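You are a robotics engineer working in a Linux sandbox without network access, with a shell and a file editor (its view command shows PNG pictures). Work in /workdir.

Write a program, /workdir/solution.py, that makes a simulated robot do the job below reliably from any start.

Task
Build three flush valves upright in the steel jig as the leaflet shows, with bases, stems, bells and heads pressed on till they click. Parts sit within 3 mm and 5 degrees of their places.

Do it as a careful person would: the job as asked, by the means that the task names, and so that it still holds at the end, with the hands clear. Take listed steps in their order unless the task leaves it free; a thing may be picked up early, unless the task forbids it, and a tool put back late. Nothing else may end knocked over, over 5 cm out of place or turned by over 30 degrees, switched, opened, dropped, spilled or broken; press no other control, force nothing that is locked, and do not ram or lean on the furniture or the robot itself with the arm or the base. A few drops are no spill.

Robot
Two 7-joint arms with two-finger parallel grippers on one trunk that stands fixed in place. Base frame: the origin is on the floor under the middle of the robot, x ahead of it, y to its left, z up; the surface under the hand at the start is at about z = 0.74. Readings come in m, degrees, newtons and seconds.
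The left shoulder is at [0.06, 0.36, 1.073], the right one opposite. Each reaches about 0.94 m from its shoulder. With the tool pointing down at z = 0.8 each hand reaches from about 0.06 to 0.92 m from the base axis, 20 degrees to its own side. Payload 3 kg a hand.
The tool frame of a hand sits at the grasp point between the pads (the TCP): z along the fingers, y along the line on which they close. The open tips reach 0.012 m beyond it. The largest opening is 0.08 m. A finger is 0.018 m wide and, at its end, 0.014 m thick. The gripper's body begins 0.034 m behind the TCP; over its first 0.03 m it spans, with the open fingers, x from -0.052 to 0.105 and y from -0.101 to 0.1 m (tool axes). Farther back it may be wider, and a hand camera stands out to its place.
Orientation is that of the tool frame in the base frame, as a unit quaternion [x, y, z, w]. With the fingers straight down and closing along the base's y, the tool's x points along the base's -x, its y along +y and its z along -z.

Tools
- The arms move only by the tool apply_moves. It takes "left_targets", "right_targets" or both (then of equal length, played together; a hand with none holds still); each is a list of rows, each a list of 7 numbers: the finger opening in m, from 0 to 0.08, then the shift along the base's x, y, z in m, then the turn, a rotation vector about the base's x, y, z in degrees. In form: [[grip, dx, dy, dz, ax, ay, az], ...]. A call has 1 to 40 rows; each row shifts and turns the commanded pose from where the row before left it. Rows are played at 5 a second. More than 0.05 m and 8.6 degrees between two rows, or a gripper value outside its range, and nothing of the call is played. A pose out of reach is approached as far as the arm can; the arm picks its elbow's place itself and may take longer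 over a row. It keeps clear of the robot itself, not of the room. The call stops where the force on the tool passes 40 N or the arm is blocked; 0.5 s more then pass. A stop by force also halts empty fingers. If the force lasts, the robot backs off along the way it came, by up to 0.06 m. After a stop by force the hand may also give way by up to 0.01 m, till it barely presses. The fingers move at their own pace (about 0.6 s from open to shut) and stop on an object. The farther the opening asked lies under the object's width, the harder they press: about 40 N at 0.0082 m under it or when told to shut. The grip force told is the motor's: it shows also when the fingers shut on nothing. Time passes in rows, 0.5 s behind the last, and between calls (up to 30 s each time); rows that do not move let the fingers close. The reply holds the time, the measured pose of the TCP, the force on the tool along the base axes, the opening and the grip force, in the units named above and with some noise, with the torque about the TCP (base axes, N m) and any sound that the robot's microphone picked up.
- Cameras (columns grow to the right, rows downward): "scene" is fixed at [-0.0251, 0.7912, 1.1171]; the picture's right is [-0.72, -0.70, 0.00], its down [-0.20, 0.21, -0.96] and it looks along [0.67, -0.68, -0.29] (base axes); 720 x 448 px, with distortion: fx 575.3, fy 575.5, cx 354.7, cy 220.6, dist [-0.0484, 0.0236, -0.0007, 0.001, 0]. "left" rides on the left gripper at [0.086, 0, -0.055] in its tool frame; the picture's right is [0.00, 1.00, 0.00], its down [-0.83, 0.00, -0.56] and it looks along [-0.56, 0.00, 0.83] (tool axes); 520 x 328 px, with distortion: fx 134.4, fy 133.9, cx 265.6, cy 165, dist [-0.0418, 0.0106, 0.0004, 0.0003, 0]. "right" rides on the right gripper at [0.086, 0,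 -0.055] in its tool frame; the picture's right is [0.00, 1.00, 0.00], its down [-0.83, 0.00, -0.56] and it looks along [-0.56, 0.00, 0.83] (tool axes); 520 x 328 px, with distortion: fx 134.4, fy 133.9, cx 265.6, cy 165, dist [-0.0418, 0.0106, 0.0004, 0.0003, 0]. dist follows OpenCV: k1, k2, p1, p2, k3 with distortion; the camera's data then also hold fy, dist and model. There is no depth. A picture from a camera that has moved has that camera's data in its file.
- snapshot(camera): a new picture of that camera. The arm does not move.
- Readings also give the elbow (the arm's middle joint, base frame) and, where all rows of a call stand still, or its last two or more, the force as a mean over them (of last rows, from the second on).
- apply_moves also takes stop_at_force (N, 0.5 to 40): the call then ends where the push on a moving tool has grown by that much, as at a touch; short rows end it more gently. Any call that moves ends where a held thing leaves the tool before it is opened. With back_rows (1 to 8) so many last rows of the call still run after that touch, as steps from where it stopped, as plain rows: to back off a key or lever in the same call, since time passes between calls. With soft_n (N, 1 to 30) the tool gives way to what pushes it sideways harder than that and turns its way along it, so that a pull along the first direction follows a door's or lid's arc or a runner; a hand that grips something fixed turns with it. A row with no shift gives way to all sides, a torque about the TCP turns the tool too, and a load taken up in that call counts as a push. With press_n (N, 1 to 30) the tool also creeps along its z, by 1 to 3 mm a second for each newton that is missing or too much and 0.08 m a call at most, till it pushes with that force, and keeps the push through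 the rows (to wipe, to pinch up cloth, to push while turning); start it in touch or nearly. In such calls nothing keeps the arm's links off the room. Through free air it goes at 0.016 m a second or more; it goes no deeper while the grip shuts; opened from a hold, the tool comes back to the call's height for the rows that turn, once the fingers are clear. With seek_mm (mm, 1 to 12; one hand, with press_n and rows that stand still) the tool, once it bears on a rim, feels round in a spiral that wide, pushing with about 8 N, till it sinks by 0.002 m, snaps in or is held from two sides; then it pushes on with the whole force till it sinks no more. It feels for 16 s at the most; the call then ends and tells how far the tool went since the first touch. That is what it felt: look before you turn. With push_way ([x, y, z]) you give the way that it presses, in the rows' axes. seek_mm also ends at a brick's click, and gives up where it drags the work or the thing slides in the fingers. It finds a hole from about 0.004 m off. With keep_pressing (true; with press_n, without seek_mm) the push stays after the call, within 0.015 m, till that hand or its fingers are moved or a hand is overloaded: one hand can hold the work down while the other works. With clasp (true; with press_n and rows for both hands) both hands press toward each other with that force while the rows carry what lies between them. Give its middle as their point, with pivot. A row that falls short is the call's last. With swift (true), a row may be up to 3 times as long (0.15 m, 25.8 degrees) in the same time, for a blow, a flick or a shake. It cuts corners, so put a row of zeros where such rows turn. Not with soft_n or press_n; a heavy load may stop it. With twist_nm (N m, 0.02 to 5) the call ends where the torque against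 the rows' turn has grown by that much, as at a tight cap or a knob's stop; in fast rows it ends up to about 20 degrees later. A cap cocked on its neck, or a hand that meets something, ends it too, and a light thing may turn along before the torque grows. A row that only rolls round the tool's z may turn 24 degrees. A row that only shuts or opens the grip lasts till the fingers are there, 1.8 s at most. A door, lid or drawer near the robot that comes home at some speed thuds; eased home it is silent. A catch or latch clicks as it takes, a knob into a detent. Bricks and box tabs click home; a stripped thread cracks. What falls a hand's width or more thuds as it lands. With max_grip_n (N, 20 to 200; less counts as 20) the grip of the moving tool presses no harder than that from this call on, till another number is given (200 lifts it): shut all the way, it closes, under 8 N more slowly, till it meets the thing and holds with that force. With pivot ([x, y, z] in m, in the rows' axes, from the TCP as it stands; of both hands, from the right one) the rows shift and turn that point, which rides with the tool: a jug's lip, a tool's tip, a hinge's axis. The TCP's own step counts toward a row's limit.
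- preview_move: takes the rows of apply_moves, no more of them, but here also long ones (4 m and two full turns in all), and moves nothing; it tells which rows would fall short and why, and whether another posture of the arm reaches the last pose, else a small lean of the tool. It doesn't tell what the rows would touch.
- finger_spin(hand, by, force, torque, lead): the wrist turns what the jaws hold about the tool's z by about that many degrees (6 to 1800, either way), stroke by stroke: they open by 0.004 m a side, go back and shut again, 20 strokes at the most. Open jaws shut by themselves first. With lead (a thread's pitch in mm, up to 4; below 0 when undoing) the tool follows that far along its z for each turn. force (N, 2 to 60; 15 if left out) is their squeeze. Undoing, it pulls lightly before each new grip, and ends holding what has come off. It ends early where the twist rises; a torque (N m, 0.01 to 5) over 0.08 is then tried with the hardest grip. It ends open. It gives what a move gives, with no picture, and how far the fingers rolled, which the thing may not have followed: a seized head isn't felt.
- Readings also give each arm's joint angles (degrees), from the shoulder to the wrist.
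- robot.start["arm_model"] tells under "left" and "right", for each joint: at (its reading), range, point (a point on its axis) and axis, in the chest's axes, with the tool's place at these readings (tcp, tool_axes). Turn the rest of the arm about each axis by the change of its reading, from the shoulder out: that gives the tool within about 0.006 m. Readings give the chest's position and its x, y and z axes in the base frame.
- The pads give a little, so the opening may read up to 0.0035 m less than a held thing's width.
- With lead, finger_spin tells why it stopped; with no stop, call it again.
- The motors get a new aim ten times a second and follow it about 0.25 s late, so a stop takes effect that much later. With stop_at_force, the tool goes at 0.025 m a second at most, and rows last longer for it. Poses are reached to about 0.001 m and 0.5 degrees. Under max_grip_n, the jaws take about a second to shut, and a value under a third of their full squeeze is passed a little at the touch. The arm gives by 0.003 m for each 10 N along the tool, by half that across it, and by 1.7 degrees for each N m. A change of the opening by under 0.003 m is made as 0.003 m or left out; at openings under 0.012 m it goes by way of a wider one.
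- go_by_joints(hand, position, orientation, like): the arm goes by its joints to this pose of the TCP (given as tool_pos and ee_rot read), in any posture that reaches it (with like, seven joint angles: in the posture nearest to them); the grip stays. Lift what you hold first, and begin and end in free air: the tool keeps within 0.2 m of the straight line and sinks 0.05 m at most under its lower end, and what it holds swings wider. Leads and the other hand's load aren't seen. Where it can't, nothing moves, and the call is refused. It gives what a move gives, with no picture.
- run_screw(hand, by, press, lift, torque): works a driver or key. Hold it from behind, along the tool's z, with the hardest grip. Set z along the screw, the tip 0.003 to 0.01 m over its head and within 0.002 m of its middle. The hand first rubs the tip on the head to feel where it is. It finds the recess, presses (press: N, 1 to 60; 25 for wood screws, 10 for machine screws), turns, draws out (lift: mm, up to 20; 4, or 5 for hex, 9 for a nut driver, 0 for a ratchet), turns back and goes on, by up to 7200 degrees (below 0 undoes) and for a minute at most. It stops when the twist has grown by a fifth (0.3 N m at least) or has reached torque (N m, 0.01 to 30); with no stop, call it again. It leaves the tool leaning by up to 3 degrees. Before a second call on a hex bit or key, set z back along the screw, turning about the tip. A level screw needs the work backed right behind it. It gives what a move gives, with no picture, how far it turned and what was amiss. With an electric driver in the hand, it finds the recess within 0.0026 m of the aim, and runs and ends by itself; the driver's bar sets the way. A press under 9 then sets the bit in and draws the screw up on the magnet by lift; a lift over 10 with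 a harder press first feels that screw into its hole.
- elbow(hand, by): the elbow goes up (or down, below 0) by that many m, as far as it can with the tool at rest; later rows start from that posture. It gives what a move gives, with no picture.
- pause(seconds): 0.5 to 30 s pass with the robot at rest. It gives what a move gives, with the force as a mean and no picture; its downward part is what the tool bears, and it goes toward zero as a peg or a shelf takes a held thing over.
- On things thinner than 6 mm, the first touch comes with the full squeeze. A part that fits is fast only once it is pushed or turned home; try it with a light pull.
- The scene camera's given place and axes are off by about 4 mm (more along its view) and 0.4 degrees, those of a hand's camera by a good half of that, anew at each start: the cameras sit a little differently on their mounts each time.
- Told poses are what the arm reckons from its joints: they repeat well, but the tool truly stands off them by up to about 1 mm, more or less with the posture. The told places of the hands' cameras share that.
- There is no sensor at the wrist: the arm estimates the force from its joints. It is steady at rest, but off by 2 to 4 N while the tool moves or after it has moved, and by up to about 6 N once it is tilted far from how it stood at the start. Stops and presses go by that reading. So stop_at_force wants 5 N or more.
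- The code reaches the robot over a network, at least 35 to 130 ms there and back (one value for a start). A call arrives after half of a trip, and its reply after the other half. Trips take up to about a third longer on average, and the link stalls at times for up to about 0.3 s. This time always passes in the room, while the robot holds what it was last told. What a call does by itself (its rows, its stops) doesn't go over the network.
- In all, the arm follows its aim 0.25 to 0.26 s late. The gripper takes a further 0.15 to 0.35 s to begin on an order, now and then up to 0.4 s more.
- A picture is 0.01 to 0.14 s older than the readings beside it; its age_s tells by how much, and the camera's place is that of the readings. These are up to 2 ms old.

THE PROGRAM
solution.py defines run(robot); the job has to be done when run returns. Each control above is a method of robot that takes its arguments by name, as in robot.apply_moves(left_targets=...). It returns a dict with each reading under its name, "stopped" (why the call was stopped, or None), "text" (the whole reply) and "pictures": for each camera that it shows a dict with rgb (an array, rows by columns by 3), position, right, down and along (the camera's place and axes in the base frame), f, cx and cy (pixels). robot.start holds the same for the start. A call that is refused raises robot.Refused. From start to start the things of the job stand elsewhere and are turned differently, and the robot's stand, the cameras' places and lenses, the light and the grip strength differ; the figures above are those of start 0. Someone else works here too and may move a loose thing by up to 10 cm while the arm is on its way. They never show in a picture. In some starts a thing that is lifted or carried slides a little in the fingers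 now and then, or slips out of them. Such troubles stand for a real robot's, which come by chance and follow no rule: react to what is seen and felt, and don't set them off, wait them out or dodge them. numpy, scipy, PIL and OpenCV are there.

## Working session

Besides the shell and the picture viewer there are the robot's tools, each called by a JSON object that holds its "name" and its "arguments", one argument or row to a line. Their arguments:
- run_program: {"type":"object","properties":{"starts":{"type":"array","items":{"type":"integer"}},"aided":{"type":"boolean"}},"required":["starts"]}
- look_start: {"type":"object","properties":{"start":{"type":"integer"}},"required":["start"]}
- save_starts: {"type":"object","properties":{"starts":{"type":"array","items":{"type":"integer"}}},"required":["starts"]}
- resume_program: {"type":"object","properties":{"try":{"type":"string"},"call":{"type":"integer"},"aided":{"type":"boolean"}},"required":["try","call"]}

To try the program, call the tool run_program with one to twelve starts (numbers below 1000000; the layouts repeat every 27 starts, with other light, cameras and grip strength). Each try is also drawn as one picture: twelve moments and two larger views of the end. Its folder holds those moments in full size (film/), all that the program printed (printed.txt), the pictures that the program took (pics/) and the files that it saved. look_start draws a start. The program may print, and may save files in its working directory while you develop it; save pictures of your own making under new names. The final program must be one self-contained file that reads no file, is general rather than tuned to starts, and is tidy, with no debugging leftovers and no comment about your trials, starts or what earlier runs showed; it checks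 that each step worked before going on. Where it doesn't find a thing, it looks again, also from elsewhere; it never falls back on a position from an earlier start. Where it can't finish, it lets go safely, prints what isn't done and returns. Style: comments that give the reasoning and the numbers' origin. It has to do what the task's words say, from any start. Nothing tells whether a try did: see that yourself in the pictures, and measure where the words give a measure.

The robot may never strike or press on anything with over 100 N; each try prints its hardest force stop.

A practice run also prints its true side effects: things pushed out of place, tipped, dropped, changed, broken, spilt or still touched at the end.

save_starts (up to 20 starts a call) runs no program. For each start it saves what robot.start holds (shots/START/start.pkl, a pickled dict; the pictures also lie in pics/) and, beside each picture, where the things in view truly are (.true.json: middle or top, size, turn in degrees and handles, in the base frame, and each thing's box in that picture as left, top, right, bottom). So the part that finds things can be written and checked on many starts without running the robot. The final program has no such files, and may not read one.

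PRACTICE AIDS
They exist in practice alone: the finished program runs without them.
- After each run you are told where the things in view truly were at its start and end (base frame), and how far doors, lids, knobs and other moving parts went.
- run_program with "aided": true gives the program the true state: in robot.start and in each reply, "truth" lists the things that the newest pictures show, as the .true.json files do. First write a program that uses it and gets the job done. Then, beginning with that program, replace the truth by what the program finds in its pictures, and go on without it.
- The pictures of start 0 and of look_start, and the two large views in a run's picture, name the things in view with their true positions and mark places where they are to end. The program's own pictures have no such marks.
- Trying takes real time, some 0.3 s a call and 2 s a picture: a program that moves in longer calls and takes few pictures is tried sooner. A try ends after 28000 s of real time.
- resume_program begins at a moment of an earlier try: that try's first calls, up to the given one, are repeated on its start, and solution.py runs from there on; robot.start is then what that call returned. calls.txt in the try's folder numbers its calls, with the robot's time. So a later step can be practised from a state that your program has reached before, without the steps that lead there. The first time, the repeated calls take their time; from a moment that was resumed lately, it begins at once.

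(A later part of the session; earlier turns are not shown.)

View /workdir/v/a.png

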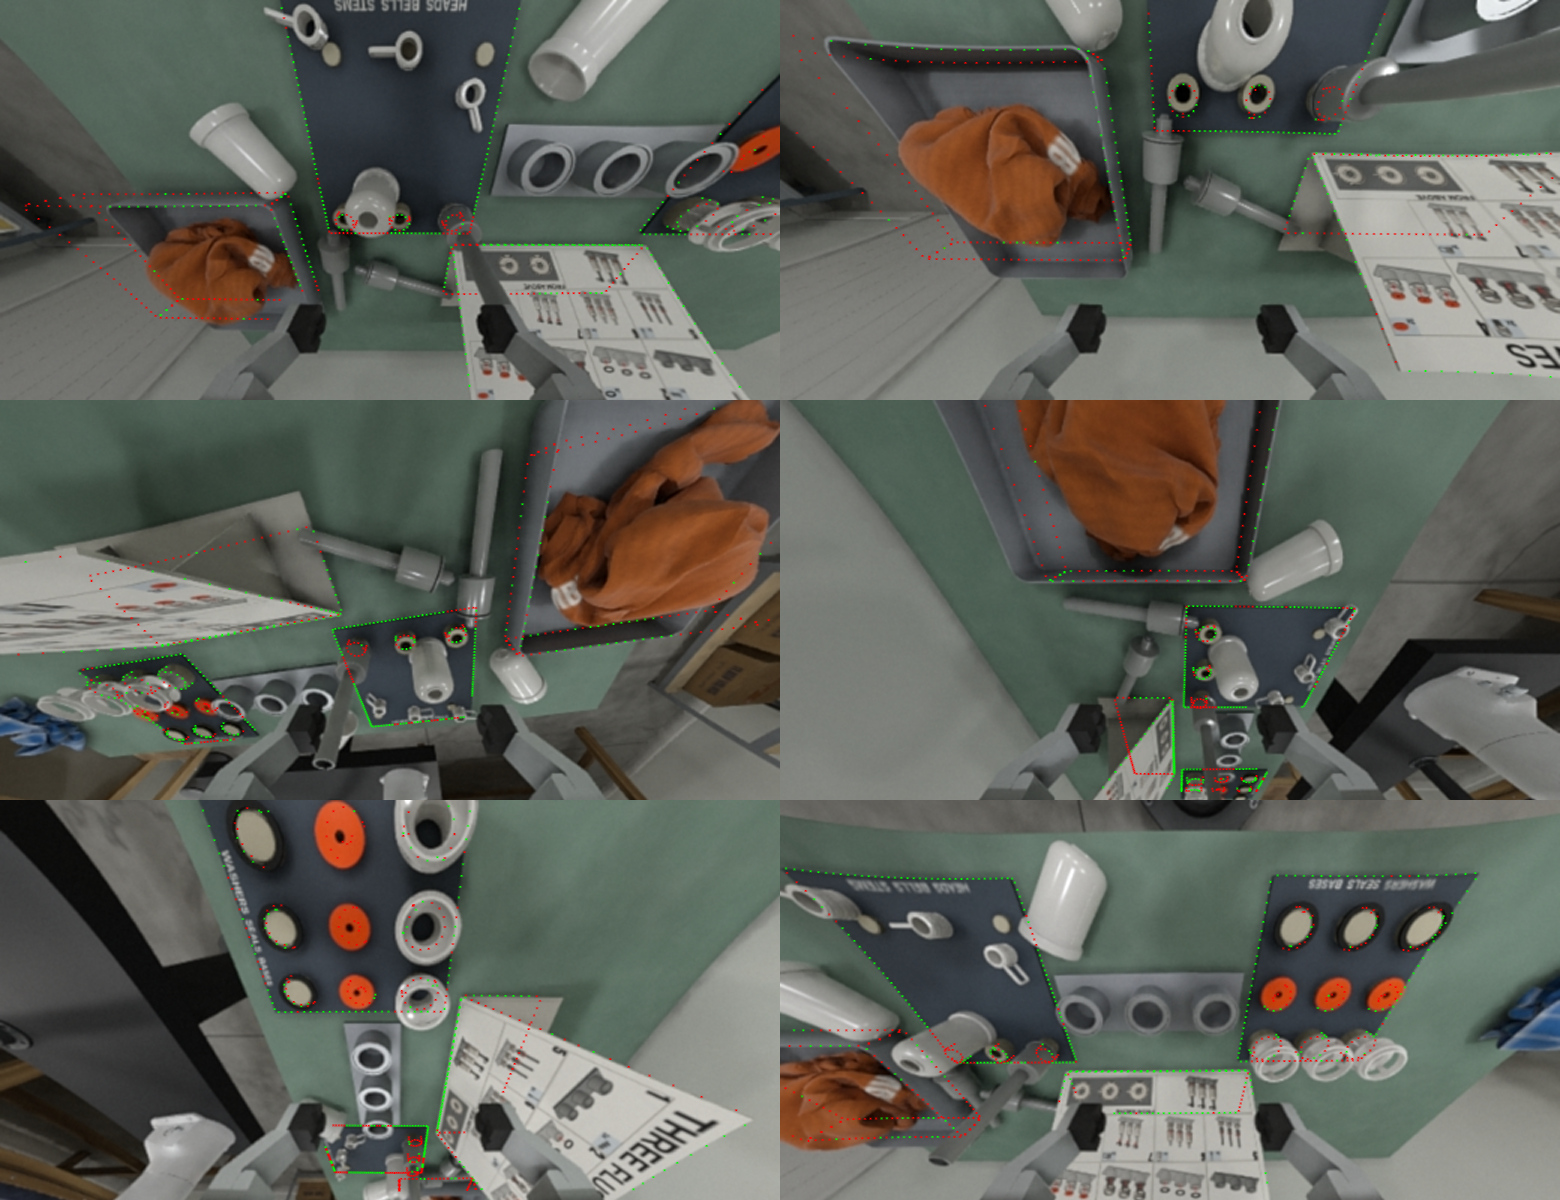

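```bash
cd /workdir && ls && ls src && wc -l src/* && cat src/a_base.py src/b_shape.py src/c_parts.py
```

```text
__pycache__
corr0_left.npy
data.py
dev.py
geo.py
lab.py
lt.py
lt2.py
m1.py
mont.py
ortho.py
pics
rect.py
refine.py
runs
shots
solution.py
src
start0
t1.py
t2.py
t3.py
t4.py
t5.py
t6.py
tol.py
v
vis0.py
a_base.py
b_shape.py
c_parts.py
d_view.py
e_fit.py
k_chain.py
   90 src/a_base.py
  146 src/b_shape.py
   18 src/c_parts.py
  118 src/d_view.py
   78 src/e_fit.py
   42 src/k_chain.py
  492 total
import copy
import functools
import itertools

import cv2
import numpy as np
from scipy import ndimage
from scipy.spatial.transform import Rotation

X, Y, Z = np.eye(3)
MM = 0.001
TABLE = 0.74                                    # bench top, from the task
DOWN = np.diag([-1.0, 1.0, -1.0])               # tool axes with the fingers straight down
OPEN = 0.08                                     # largest finger opening


# ---------------------------------------------------------------- geometry

def norm(v):
    return np.linalg.norm(v, axis=-1)


def unit(v):
    return v / np.maximum(norm(v), 1e-12)[..., None]


def dot(a, b):
    return np.einsum("...i,...i->...", a, b)


def turn(axis, degrees):
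    """Rotation matrix (or matrices) about a unit axis."""
    return Rotation.from_rotvec(np.asarray(axis) * np.asarray(degrees, float)[..., None], degrees=True).as_matrix()


def rotvec(R):
    return Rotation.from_matrix(R).as_rotvec()


def angle(a, b):
    return np.degrees(np.arccos(np.clip(dot(a, b), -1, 1)))


def frame(z, x=(0.8, 0.36, 0.48)):
    """Axes with the given z and with x as near to the given x as can be."""
    z = unit(np.asarray(z, float))
    y = unit(np.cross(z, x))
    return np.stack([np.cross(y, z), y, z], -1)


def pose(p, R=np.eye(3)):
    """Homogeneous pose (or poses)."""
    p, R = np.asarray(p, float), np.asarray(R, float)
    T = np.zeros(np.broadcast_shapes(p.shape[:-1], R.shape[:-2]) + (4, 4))
    T[..., :3, :3], T[..., :3, 3], T[..., 3, 3] = R, p, 1
    return T


def pos(T):
    return T[..., :3, 3]


def rot(T):
    return T[..., :3, :3]


def axis(T, i=2):
    return T[..., :3, i]


def inv(T):
    R = np.swapaxes(rot(T), -1, -2)
    return pose(-np.einsum("...ij,...j->...i", R, pos(T)), R)


def carry(T, points):
    """Points (n, 3) moved by a pose, or by each of many poses."""
    return points @ np.swapaxes(rot(T), -1, -2) + pos(T)[..., None, :]


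def shifted(T, d):
    return pose(pos(T) + d, rot(T))


def between(A, B, step, degrees):
    """Poses on the straight way from A to B, without A, at most that far apart."""
    d, w = pos(B) - pos(A), rotvec(rot(B) @ rot(A).T)
    n = int(max(1, np.ceil(norm(d) / step), np.ceil(np.degrees(norm(w)) / degrees)))
    f = np.arange(1, n + 1)[:, None] / n
    return pose(pos(A) + f * d, Rotation.from_rotvec(f * w).as_matrix() @ rot(A))
# ---------------------------------------------------------------- shapes

class Turned:
    """A piece turned about an upright axis. Its profile lists radius, height, ... in mm, counter-clockwise."""

    CELL, RIM = 0.5 * MM, 0.05

    def __init__(self, profile, at=(0, 0)):
        self.corners = np.reshape(profile, (-1, 2)) * MM
        self.at = np.array([*at, 0]) * MM
        (_, foot), (radius, top) = self.corners.min(0), self.corners.max(0)
        self.low, self.high = self.at + [-radius, -radius, foot], self.at + [radius, radius, top]
        self.origin = np.array([0, foot - self.RIM])
        self.size = np.array([radius + self.RIM, top - foot + 2 * self.RIM])
        wall = np.zeros(np.round(self.size / self.CELL).astype(int)[::-1] + 1, np.uint8)
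        cv2.fillPoly(wall, [np.round((self.corners - self.origin) / self.CELL).astype(np.int32)], 1)
        filled = np.maximum.accumulate(wall[:, ::-1], 1)[:, ::-1]
        self.tables = [((ndimage.distance_transform_edt(1 - m) - ndimage.distance_transform_edt(m) + m) * self.CELL)
                       .astype(np.float32) for m in (wall, filled)]

    def distance(self, p, solid):
        r, h = np.hypot(p[..., 0] - self.at[0], p[..., 1] - self.at[1]), p[..., 2] - self.origin[1]
        r0, h0 = np.minimum(r, self.size[0]), np.clip(h, 0, self.size[1])
        return self.tables[solid][(h0 / self.CELL + 0.5).astype(int), (r0 / self.CELL + 0.5).astype(int)] + np.hypot(r - r0, h - h0)

    def sides(self):
        """Start, run and outward normal of each side of the profile."""
        run = np.roll(self.corners, -1, 0) - self.corners
        return self.corners, run, unit(run[:, ::-1] * [1, -1])

    def edges(self, step):
        """Points on the rings, each with its tangent and the two faces that meet there (normal times width)."""
        corners, run, normals = self.sides()
        normals = normals * norm(run)[:, None]
        for (r, h), n1, n2 in zip(corners, np.roll(normals, 1, 0), normals):
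            if r > 0:
                for a in np.linspace(0, 2 * np.pi, max(8, int(2 * np.pi * r / step)), endpoint=False):
                    e = np.array([np.cos(a), np.sin(a), 0])
                    yield self.at + r * e + h * Z, np.cross(Z, e), n1[0] * e + n1[1] * Z, n2[0] * e + n2[1] * Z

    def flanks(self, step):
        """Points of the profile whose outline runs wherever the line of sight grazes them."""
        for start, run, n in zip(*self.sides()):
            count = int(norm(run) / step + 0.6) * (n[0] > 0.2)
            for i, side in itertools.product(range(count), (-1, 1)):
                yield (*self.at[:2], *(start + run * (i + 0.5) / count), *n, side)


class Block:
    """A box given by two corners in mm, leaning about its y axis if asked."""

    def __init__(self, low, high, lean=0, at=(0, 0, 0)):
        self.half = np.subtract(high, low) * MM / 2
        self.pose = pose(np.array(at) * MM, turn(Y, lean)) @ pose(np.add(high, low) * MM / 2)
        self.corners = carry(self.pose, self.half * list(itertools.product((-1, 1), repeat=3)))
        self.low, self.high = self.corners.min(0), self.corners.max(0)

    def distance(self, p, solid):
        d = np.abs((p - pos(self.pose)) @ rot(self.pose)) - self.half
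        return norm(np.maximum(d, 0)) + np.minimum(d.max(-1), 0)

    def edges(self, step):
        for i, s1, s2 in itertools.product(range(3), (-1, 1), (-1, 1)):
            t, n1, n2 = np.roll(rot(self.pose).T, -i, 0) * [[1], [s1], [s2]]
            a, b, c = np.roll(self.half, -i)
            count = int(2 * a / step + 0.3)
            for k in range(count):
                yield pos(self.pose) + t * a * ((2 * k + 1) / count - 1) + n1 * b + n2 * c, t, n1 * 2 * c, n2 * 2 * b

    def flanks(self, step):
        return ()


class Shape:
    """A rigid form made of pieces. `step` is the spacing of the points at which its edges are looked for."""

    def __init__(self, name, pieces, step):
        self.name, self.pieces = name, pieces
        self.low, self.high = np.min([p.low for p in pieces], 0), np.max([p.high for p in pieces], 0)
        self.middle, self.radius = (self.low + self.high) / 2, norm(self.high - self.low) / 2
        self.round = len(pieces) == 1 and isinstance(pieces[0], Turned)
        self.edges = np.array([e for p in pieces for e in p.edges(step * MM)])
        self.edges = self.edges[self.distance(self.edges[:, 0]) > -MM]
        self.flanks = np.reshape([f for p in pieces for f in p.flanks(step * MM)], (-1, 7))

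    def distance(self, p, solid=False):
        return np.min([piece.distance(p, solid) for piece in self.pieces], 0)

    def outline(self, eyes, focal, thin=1):
        """The edges seen from each eye: points, tangents, outward normals, and which of them show.

        A crease counts only where both its faces are over 2.5 pixels wide; else it blurs into the next edge."""
        point, tangent, n1, n2 = np.swapaxes(self.edges[::thin], 0, 1)
        sight = eyes[:, None] - point
        wide1, wide2 = (dot(sight, n) / dot(sight, sight) * np.reshape(focal, (-1, 1)) for n in (n1, n2))
        n1, n2 = unit(n1), unit(n2)
        faces = (wide1 * wide2 < 0) | ((np.minimum(wide1, wide2) > 2.5) & (dot(n1, n2) < 0.75))

        x, y, r, h, nr, nh, side = self.flanks[::thin].T
        dx, dy = eyes[:, :1] - x, eyes[:, 1:2] - y
        graze = (r - nh * (eyes[:, 2:] - h) / nr) / np.maximum(np.hypot(dx, dy), 1e-6)
        a = np.arctan2(dy, dx) + side * np.arccos(np.clip(graze, -1, 1))
        e = np.stack([np.cos(a), np.sin(a), 0 * a], -1)
        r, nr, nh = r[:, None], nr[:, None], nh[:, None]
        flank = np.stack([x, y, h], -1) + r * e, nr * Z - nh * e, nr * e + nh * Z
        joined = [np.concatenate([np.broadcast_to(a, sight.shape), b], 1) for a, b in zip((point, tangent, unit(n1 + n2)), flank)]
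        return *joined, np.concatenate([faces, np.abs(graze) < 1], 1)


class Thing:
    """A shape at a pose."""

    def __init__(self, shape, T):
        self.shape, self.pose, self.support = shape, T, 0.0

    @property
    def middle(self):
        return carry(self.pose, self.shape.middle[None])[0]

    def local(self, points):
        return (points - pos(self.pose)) @ rot(self.pose)

    def distance(self, points, reach=0.05):
        """Distance from the thing, its hollows counted as solid; beyond `reach` just that from its bounding box."""
        p = self.local(points)
        d = norm(np.maximum(np.maximum(self.shape.low - p, p - self.shape.high), 0))
        near = d < reach
        d[near] = self.shape.distance(p[near], True)
        return d

    def hides(self, points, eye):
        """Whether the thing stands between each point and the eye, found by marching along the lines of sight."""
        p = self.local(points)
        way = self.local(eye) - p
        with np.errstate(divide="ignore", invalid="ignore"):
            a, b = (self.shape.low - p) / way, (self.shape.high - p) / way
        t, end = np.maximum(np.minimum(a, b).max(-1), 0), np.minimum(np.maximum(a, b).min(-1), 1)
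        hidden, length, live = np.zeros(len(p), bool), norm(way), np.arange(len(p))
        for stride in 1.5 * MM * 1.12 ** np.arange(30):
            live = live[(t[live] < end[live]) & ~hidden[live]]
            if not len(live):
                break
            d = self.shape.distance(p[live] + t[live, None] * way[live])
            hidden[live] = d <= 0
            t[live] += np.maximum(d, stride) / length[live]
        return hidden
def tube(inner, outer, foot, top, at=(0, 0)):
    return Turned([inner, foot, outer, foot, outer, top, inner, top], at)


# The parts and the furniture, in mm, as measured in close pictures. A part's frame lies in its foot, z up.
WASHER = Shape("washer", [tube(24, 32, 0, 6)], 6)
SEAL = Shape("seal", [tube(6, 29, 0, 3.5)], 6)
BASE = Shape("base", [Turned([18.5, 0, 23, 0, 23, 51, 39, 51, 39, 55, 18.5, 55]),
                      Turned([31, 72, 39, 72, 39, 76, 33.3, 76, 33.3, 83, 31, 83])], 7)
STEM = Shape("stem", [Turned([0, 0, 5.3, 0, 5.3, 4, 10, 4, 10, 25, 29.5, 25, 29.5, 28, 27, 30, 27, 88, 12, 88, 12, 238, 10, 238, 10, 100, 0, 100])], 6)
BELL = Shape("bell", [Turned([35, 0, 39, 0, 39, 12, 34.5, 12, 33.3, 95, 32, 103, 28.5, 110, 23, 115, 16, 118, 13, 118, 13, 114, 24, 111, 31, 100, 32, 10])], 6)
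HEAD = Shape("head", [Turned([12.3, 0, 15.5, 0, 15.5, 29, 10, 29, 10, 27.5, 12.3, 27.5]),
                      Block((15, -2.5, 2), (48.5, 2.5, 6.5)), Block((15, -2.5, 23), (48.5, 2.5, 27.5)),
                      Block((44, -2.5, 6.5), (48.5, 2.5, 23))], 4)

PITCH = 112
JIG = Shape("jig", [Block((-54, -168, 0), (54, 168, 10))]
            + [Turned([25, 10, 37, 10, 37, 60, 33.5, 60, 33.5, 58, 25, 58], (0, y)) for y in (-PITCH, 0, PITCH)], 9)
```

```bash
cd /workdir && cat src/d_view.py src/e_fit.py src/k_chain.py
```

```text
# ---------------------------------------------------------------- pictures

class Mount:
    """What is learnt about one camera: how it really sits, and which hue the bench has in its pictures."""

    def __init__(self, metres, degrees):
        self.doubt = np.repeat([metres, np.radians(degrees)], 3)
        self.error = np.zeros(6)
        self.bench = []


def twist(d):
    return pose(d[:3], Rotation.from_rotvec(d[3:]).as_matrix())


class View:
    """One picture, with the place it was taken from. `gap` is the finger opening, for a camera on a hand."""

    def __init__(self, picture, mount, gap=None):
        self.mount = mount
        axes = np.array([picture[k] for k in ("right", "down", "along")]).T
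        self.told = pose(picture["position"], Rotation.from_matrix(axes).as_matrix())
        self.focal = np.array([picture["f"], picture.get("fy", picture["f"])])
        self.centre = np.array([picture["cx"], picture["cy"]])
        self.dist = picture.get("dist", np.zeros(5))
        self.rgb = np.asarray(picture["rgb"])
        self.open = np.zeros(self.rgb.shape[:2], np.uint8)
        self.open[3:-3, 3:-3] = 1
        if gap is not None:
            self.blank_hand(gap)

    def blank_hand(self, gap):
        """Leave out the palm, which fills the picture's lower edge, and the fingers."""
        self.open[int(self.centre[1] + 0.72 * self.focal[1]):] = 0
        for block in fingers(gap):
            hull = cv2.convexHull(self.lens(carry(inv(CAMERA), block.corners)).astype(np.int32))
            cv2.fillConvexPoly(self.open, hull, 0)
            cv2.polylines(self.open, [hull], True, 0, 9)

    @property
    def pose(self):
        return self.told @ twist(self.mount.error)

    @property
    def eye(self):
        return pos(self.pose)

    def lens(self, q):
        """Pixels of points given in the camera's frame."""
        depth = np.maximum(q[..., 2], 1e-3)
        x, y = q[..., 0] / depth, q[..., 1] / depth
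        k1, k2, p1, p2, k3 = self.dist
        r = np.minimum(x * x + y * y, 6)
        g = 1 + r * (k1 + r * (k2 + r * k3))
        return np.stack([x * g + 2 * p1 * x * y + p2 * (r + 2 * x * x), y * g + 2 * p2 * x * y + p1 * (r + 2 * y * y)], -1) * self.focal + self.centre

    def project(self, points):
        """Points in the camera's frame, their pixels, the flat index of these, and whether the picture shows them."""
        T = self.pose
        q = (points - pos(T)) @ rot(T)
        pixels = self.lens(q)
        rows, columns = self.open.shape
        index = (np.clip(pixels[..., 1], 0, rows - 1) + 0.5).astype(int) * columns + (np.clip(pixels[..., 0], 0, columns - 1) + 0.5).astype(int)
        return q, pixels, index, (q[..., 2] > 0.02) & (self.open.ravel()[index] > 0)

    def across(self, q, pixels, tangents):
        """The direction in the picture that crosses each edge."""
        t = unit(self.lens(q + 1e-4 * tangents @ rot(self.pose)) - pixels)
        return np.stack([-t[..., 1], t[..., 0]], -1)

    def edges(self):
        """Edge strength at twice the resolution, as a vector of twice the edge's angle, in units of the grain.

        Projected on an expected direction, such vectors give zero on average for clutter and noise."""
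        image = np.sqrt(self.rgb.astype(np.float32) + 6)
        image = cv2.GaussianBlur(cv2.resize(image, None, fx=2, fy=2, interpolation=cv2.INTER_CUBIC), (0, 0), 0.9)
        gx, gy = cv2.Sobel(image, -1, 1, 0, scale=0.25), cv2.Sobel(image, -1, 0, 1, scale=0.25)
        vectors = cv2.GaussianBlur(np.dstack([(gx * gx - gy * gy).sum(2), 2 * (gx * gy).sum(2)]), (0, 0), 0.7)
        size = np.sqrt(np.hypot(vectors[..., 0], vectors[..., 1])) + 1e-6
        return vectors / (size * (2 * np.percentile(size[::4, ::4], 30) + 0.06))[..., None]

    def rough_edges(self):
        """The same, with all clear edges alike and smeared over a few pixels, for searching."""
        level = self.edges / (3 + norm(self.edges))[..., None]
        return cv2.GaussianBlur(cv2.resize(level, None, fx=0.5, fy=0.5, interpolation=cv2.INTER_AREA), (0, 0), 1.5).reshape(-1, 2)

    def measure(self, points, tangents, reach):
        """For each model edge: how many pixels off the picture has it, how strong it is, and how a shift would move it."""
        q, pixels, _, shown = self.project(points)
        n = self.across(q, pixels, tangents)
        scale = self.focal[0] / np.maximum(q[:, 2], 0.02)
        width = np.clip(reach * scale, 1.5, 9)
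        steps = np.linspace(-1, 1, 19)
        taps = (2 * (pixels[:, None] + (width[:, None] * steps)[..., None] * n[:, None]) + 0.5).astype(np.float32)
        response = np.einsum("nkc,nc->nk", cv2.remap(self.edges, taps, None, cv2.INTER_CUBIC), doubled(n))
        before, here, after = response[:, :-2], response[:, 1:-1], response[:, 2:]
        peaks = np.where((here >= before) & (here > after), np.maximum(here, 0), 0)
        i, k = np.arange(len(q)), np.argmax(peaks / (peaks + 4) * np.exp(-steps[1:-1] ** 2), 1)
        a, b, c = before[i, k], here[i, k], after[i, k]
        offset = width * (steps[k + 1] + (a - c) / np.minimum(a - 2 * b + c, -1e-6) / 18 * (peaks[i, k] > 0))
        slope = scale[:, None] * np.column_stack([n, -dot(n, q[:, :2]) * scale / self.focal[0]])
        return offset, peaks[i, k] * shown, slope, q, width


def doubled(n):
    return np.stack([n[..., 0] ** 2 - n[..., 1] ** 2, 2 * n[..., 0] * n[..., 1]], -1)


CAMERA = pose([0.086, 0, -0.055], frame([-0.56, 0, 0.83], Y))       # in the tool's frame, from the task


def fingers(gap):
    """Pad, shank and root of both fingers, as boxes in the tool's frame."""
    g = gap / 2 / MM
    spans = [(9, g, g + 14, -10, 12), (10, g + 4, g + 23, -21, -10), (11, g + 2, g + 27, -37, -21)]
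    return [Block((-x, min(s * a, s * b), z0), (x, max(s * a, s * b), z1)) for x, a, b, z0, z1 in spans for s in (-1, 1)]
# ---------------------------------------------------------------- fitting shapes to pictures

FREE = np.array([0.02, 0.02, 0.02, 0.3, 0.3, 0.3])           # how far a fit may stray: shifts and turns in its own frame
STANDING = np.array([0.05, 0.05, 1e-5, 1e-5, 1e-5, 0.2])


def visible_edges(thing, views, others=(), thin=1):
    """For each view that shows the thing: the view, and the unhidden edge points and tangents in the thing's frame."""
    eyes = np.array([view.eye for view in views])
    points, tangents, normals, faces = thing.shape.outline(thing.local(eyes), [view.focal[0] for view in views], thin)
    for view, p, face in zip(views, points, faces):
        face &= view.project(carry(thing.pose, p))[3]
    which = np.nonzero(faces)
    starts, seen = carry(thing.pose, points[which] + 1.2 * MM * normals[which]), np.ones(len(which[0]), bool)
    for other in [thing] + [o for o in others if o is not thing]:
        seen[seen] = ~other.hides(starts[seen], eyes[which[0][seen]])
    faces[which] = seen
    return [(view, p[f], t[f]) for view, p, t, f in zip(views, points, tangents, faces) if f.sum() > 5]


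def fit(things, views, others=(), reaches=(8, 4, 2), doubt=FREE, mounts=(), thin=1):
    """Move the things (and the cameras on these mounts) till their edges lie on those in the pictures.

    Each stage looks for edges within its reach in mm and takes a few robust Gauss-Newton steps."""
    count = 6 * (len(things) + len(mounts))
    slot = {id(x): slice(6 * i, 6 * i + 6) for i, x in enumerate([*things, *mounts])}
    doubts = [d * [1, 1, 1, 1, 1, 1e-3 if t.shape.round else 1] for t, d in zip(things, np.broadcast_to(doubt, (len(things), 6)))]
    stiffness = np.concatenate(doubts + [m.doubt for m in mounts]) ** -2.0
    state = np.concatenate([np.zeros(6)] * len(things) + [m.error for m in mounts])
    for reach in reaches:
        edges = [visible_edges(thing, views, others, thin) for thing in things]
        for _ in range(3):
            H, b = np.diag(stiffness), -stiffness * state
            for thing, seen in zip(things, edges):
                for view, points, tangents in seen:
                    offset, strength, slope, q, width = view.measure(carry(thing.pose, points), tangents @ rot(thing.pose).T, reach * MM)
                    J = np.zeros((len(q), count))
                    g = slope @ rot(view.pose).T @ rot(thing.pose)
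                    J[:, slot[id(thing)]] = np.hstack([g, np.cross(points - thing.shape.middle, g)])
                    if id(view.mount) in slot:
                        J[:, slot[id(view.mount)]] = -np.hstack([slope, np.cross(q, slope)])
                    # An edge is good to half a pixel and the model to 0.7 mm; neighbouring points err alike.
                    variance = 4 * (0.25 + (0.7 * MM * norm(slope)) ** 2)
                    weight = strength ** 2 / (strength ** 2 + 4) / (1 + (offset / (0.35 * width)) ** 2) ** 2 / variance
                    H += J.T @ (J * weight[:, None])
                    b += J.T @ (weight * offset)
            step = np.linalg.solve(H, b)
            state += step
            for thing in things:
                thing.pose = thing.pose @ pose(thing.shape.middle) @ twist(step[slot[id(thing)]]) @ pose(-thing.shape.middle)
            for mount in mounts:
                mount.error = state[slot[id(mount)]].copy()
    for thing, seen in zip(things, edges):
        thing.support, thing.seen = support(thing, seen)


def support(thing, edges):
    """The share of a thing's visible edges that the pictures bear out, and how many points that rests on."""
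    hits = [np.zeros(0)]
    for view, points, tangents in edges:
        offset, strength, slope, _, _ = view.measure(carry(thing.pose, points), tangents @ rot(thing.pose).T, 2 * MM)
        hits.append(strength ** 2 / (strength ** 2 + 1.5) * np.exp(-0.5 * offset ** 2 / (0.4 + (0.6 * MM * norm(slope)) ** 2)))
    hits = np.concatenate(hits)
    return hits.sum() / (len(hits) + 10), len(hits)


def scan(shape, poses, views, thin=3):
    """A rough score for each of many poses: how well the shape's outline agrees with the pictures' edges."""
    total, count = np.zeros(len(poses)), np.full(len(poses), 30.0)
    for view, i in itertools.product(views, range(0, len(poses), 500)):
        T = poses[i:i + 500]
        points, tangents, _, faces = shape.outline(carry(inv(T), view.eye[None])[:, 0], view.focal[0], thin)
        which = np.nonzero(faces)
        q, pixels, index, shown = view.project(carry(T, points)[which])
        n = view.across(q, pixels, (tangents @ np.swapaxes(rot(T), 1, 2))[which])
        total[i:i + 500] += np.bincount(which[0], dot(view.rough_edges[index], doubled(n)) * shown, len(T))
        count[i:i + 500] += np.bincount(which[0], shown, len(T))
    return total / count
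class Chain:
    """Kinematics of one arm, for many postures at once."""

    def __init__(self, model, chest):
        self.zero = np.radians(model["at"])
        self.low, self.high = np.radians(model["range"]).T
        self.points = np.array(model["point"]) + chest
        self.axes = unit(np.array(model["axis"]))
        self.tool = pose(np.array(model["tcp"]) + chest, Rotation.from_matrix(np.array(model["tool_axes"]).T).as_matrix())
        self.skew = np.cross(np.eye(3), self.axes[:, None])

    def forward(self, q):
        """Tool poses, and a point and the axis of each joint."""
        R, t = np.tile(np.eye(3), (len(q), 1, 1)), np.zeros((len(q), 3))
        points, axes = [], []
        for p, a, K, d in zip(self.points, self.axes, self.skew, (q - self.zero).T):
            points.append(R @ p + t)
            axes.append(R @ a)
            R = R @ (np.eye(3) + np.sin(d)[:, None, None] * K + (1 - np.cos(d))[:, None, None] * (K @ K))
            t = points[-1] - R @ p
        return pose(t, R) @ self.tool, np.stack(points, 1), np.stack(axes, 1)

    def margin(self, q):
        """Degrees left to the nearest joint limit."""
        return np.degrees(np.minimum(q - self.low, self.high - q).min(-1))

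    def solve(self, T, q, rounds=30, centre=0.0):
        """Damped least squares from the postures q. `centre` spends the spare joint on keeping off the limits."""
        q, room = np.array(q), np.radians(4)
        for i in range(rounds + 1):
            now, points, axes = self.forward(q)
            error = np.hstack([pos(T) - pos(now), 0.3 * rotvec(rot(T) @ np.swapaxes(rot(now), 1, 2))])
            if i == rounds:
                return q, norm(error) < 0.001
            J = np.concatenate([np.cross(axes, pos(now)[:, None] - points), 0.3 * axes], 2)
            free = np.where((q <= self.low + room) | (q >= self.high - room), 0.1, 1.0)
            pull = centre * (i < rounds - 5) * (np.exp(3 * (self.low - q)) - np.exp(3 * (q - self.high)))
            A = np.einsum("nji,nj,njk->nik", J, free, J) + 2e-4 * np.eye(6)
            miss = error - np.einsum("nji,nj->ni", J, pull)
            step = free * np.einsum("nji,ni->nj", J, np.linalg.solve(A, miss[..., None])[..., 0]) + pull
            step *= np.minimum(1, 0.5 / np.maximum(np.abs(step).max(1), 1e-9))[:, None]
            q = np.clip(q + step, self.low + room, self.high - room)
```

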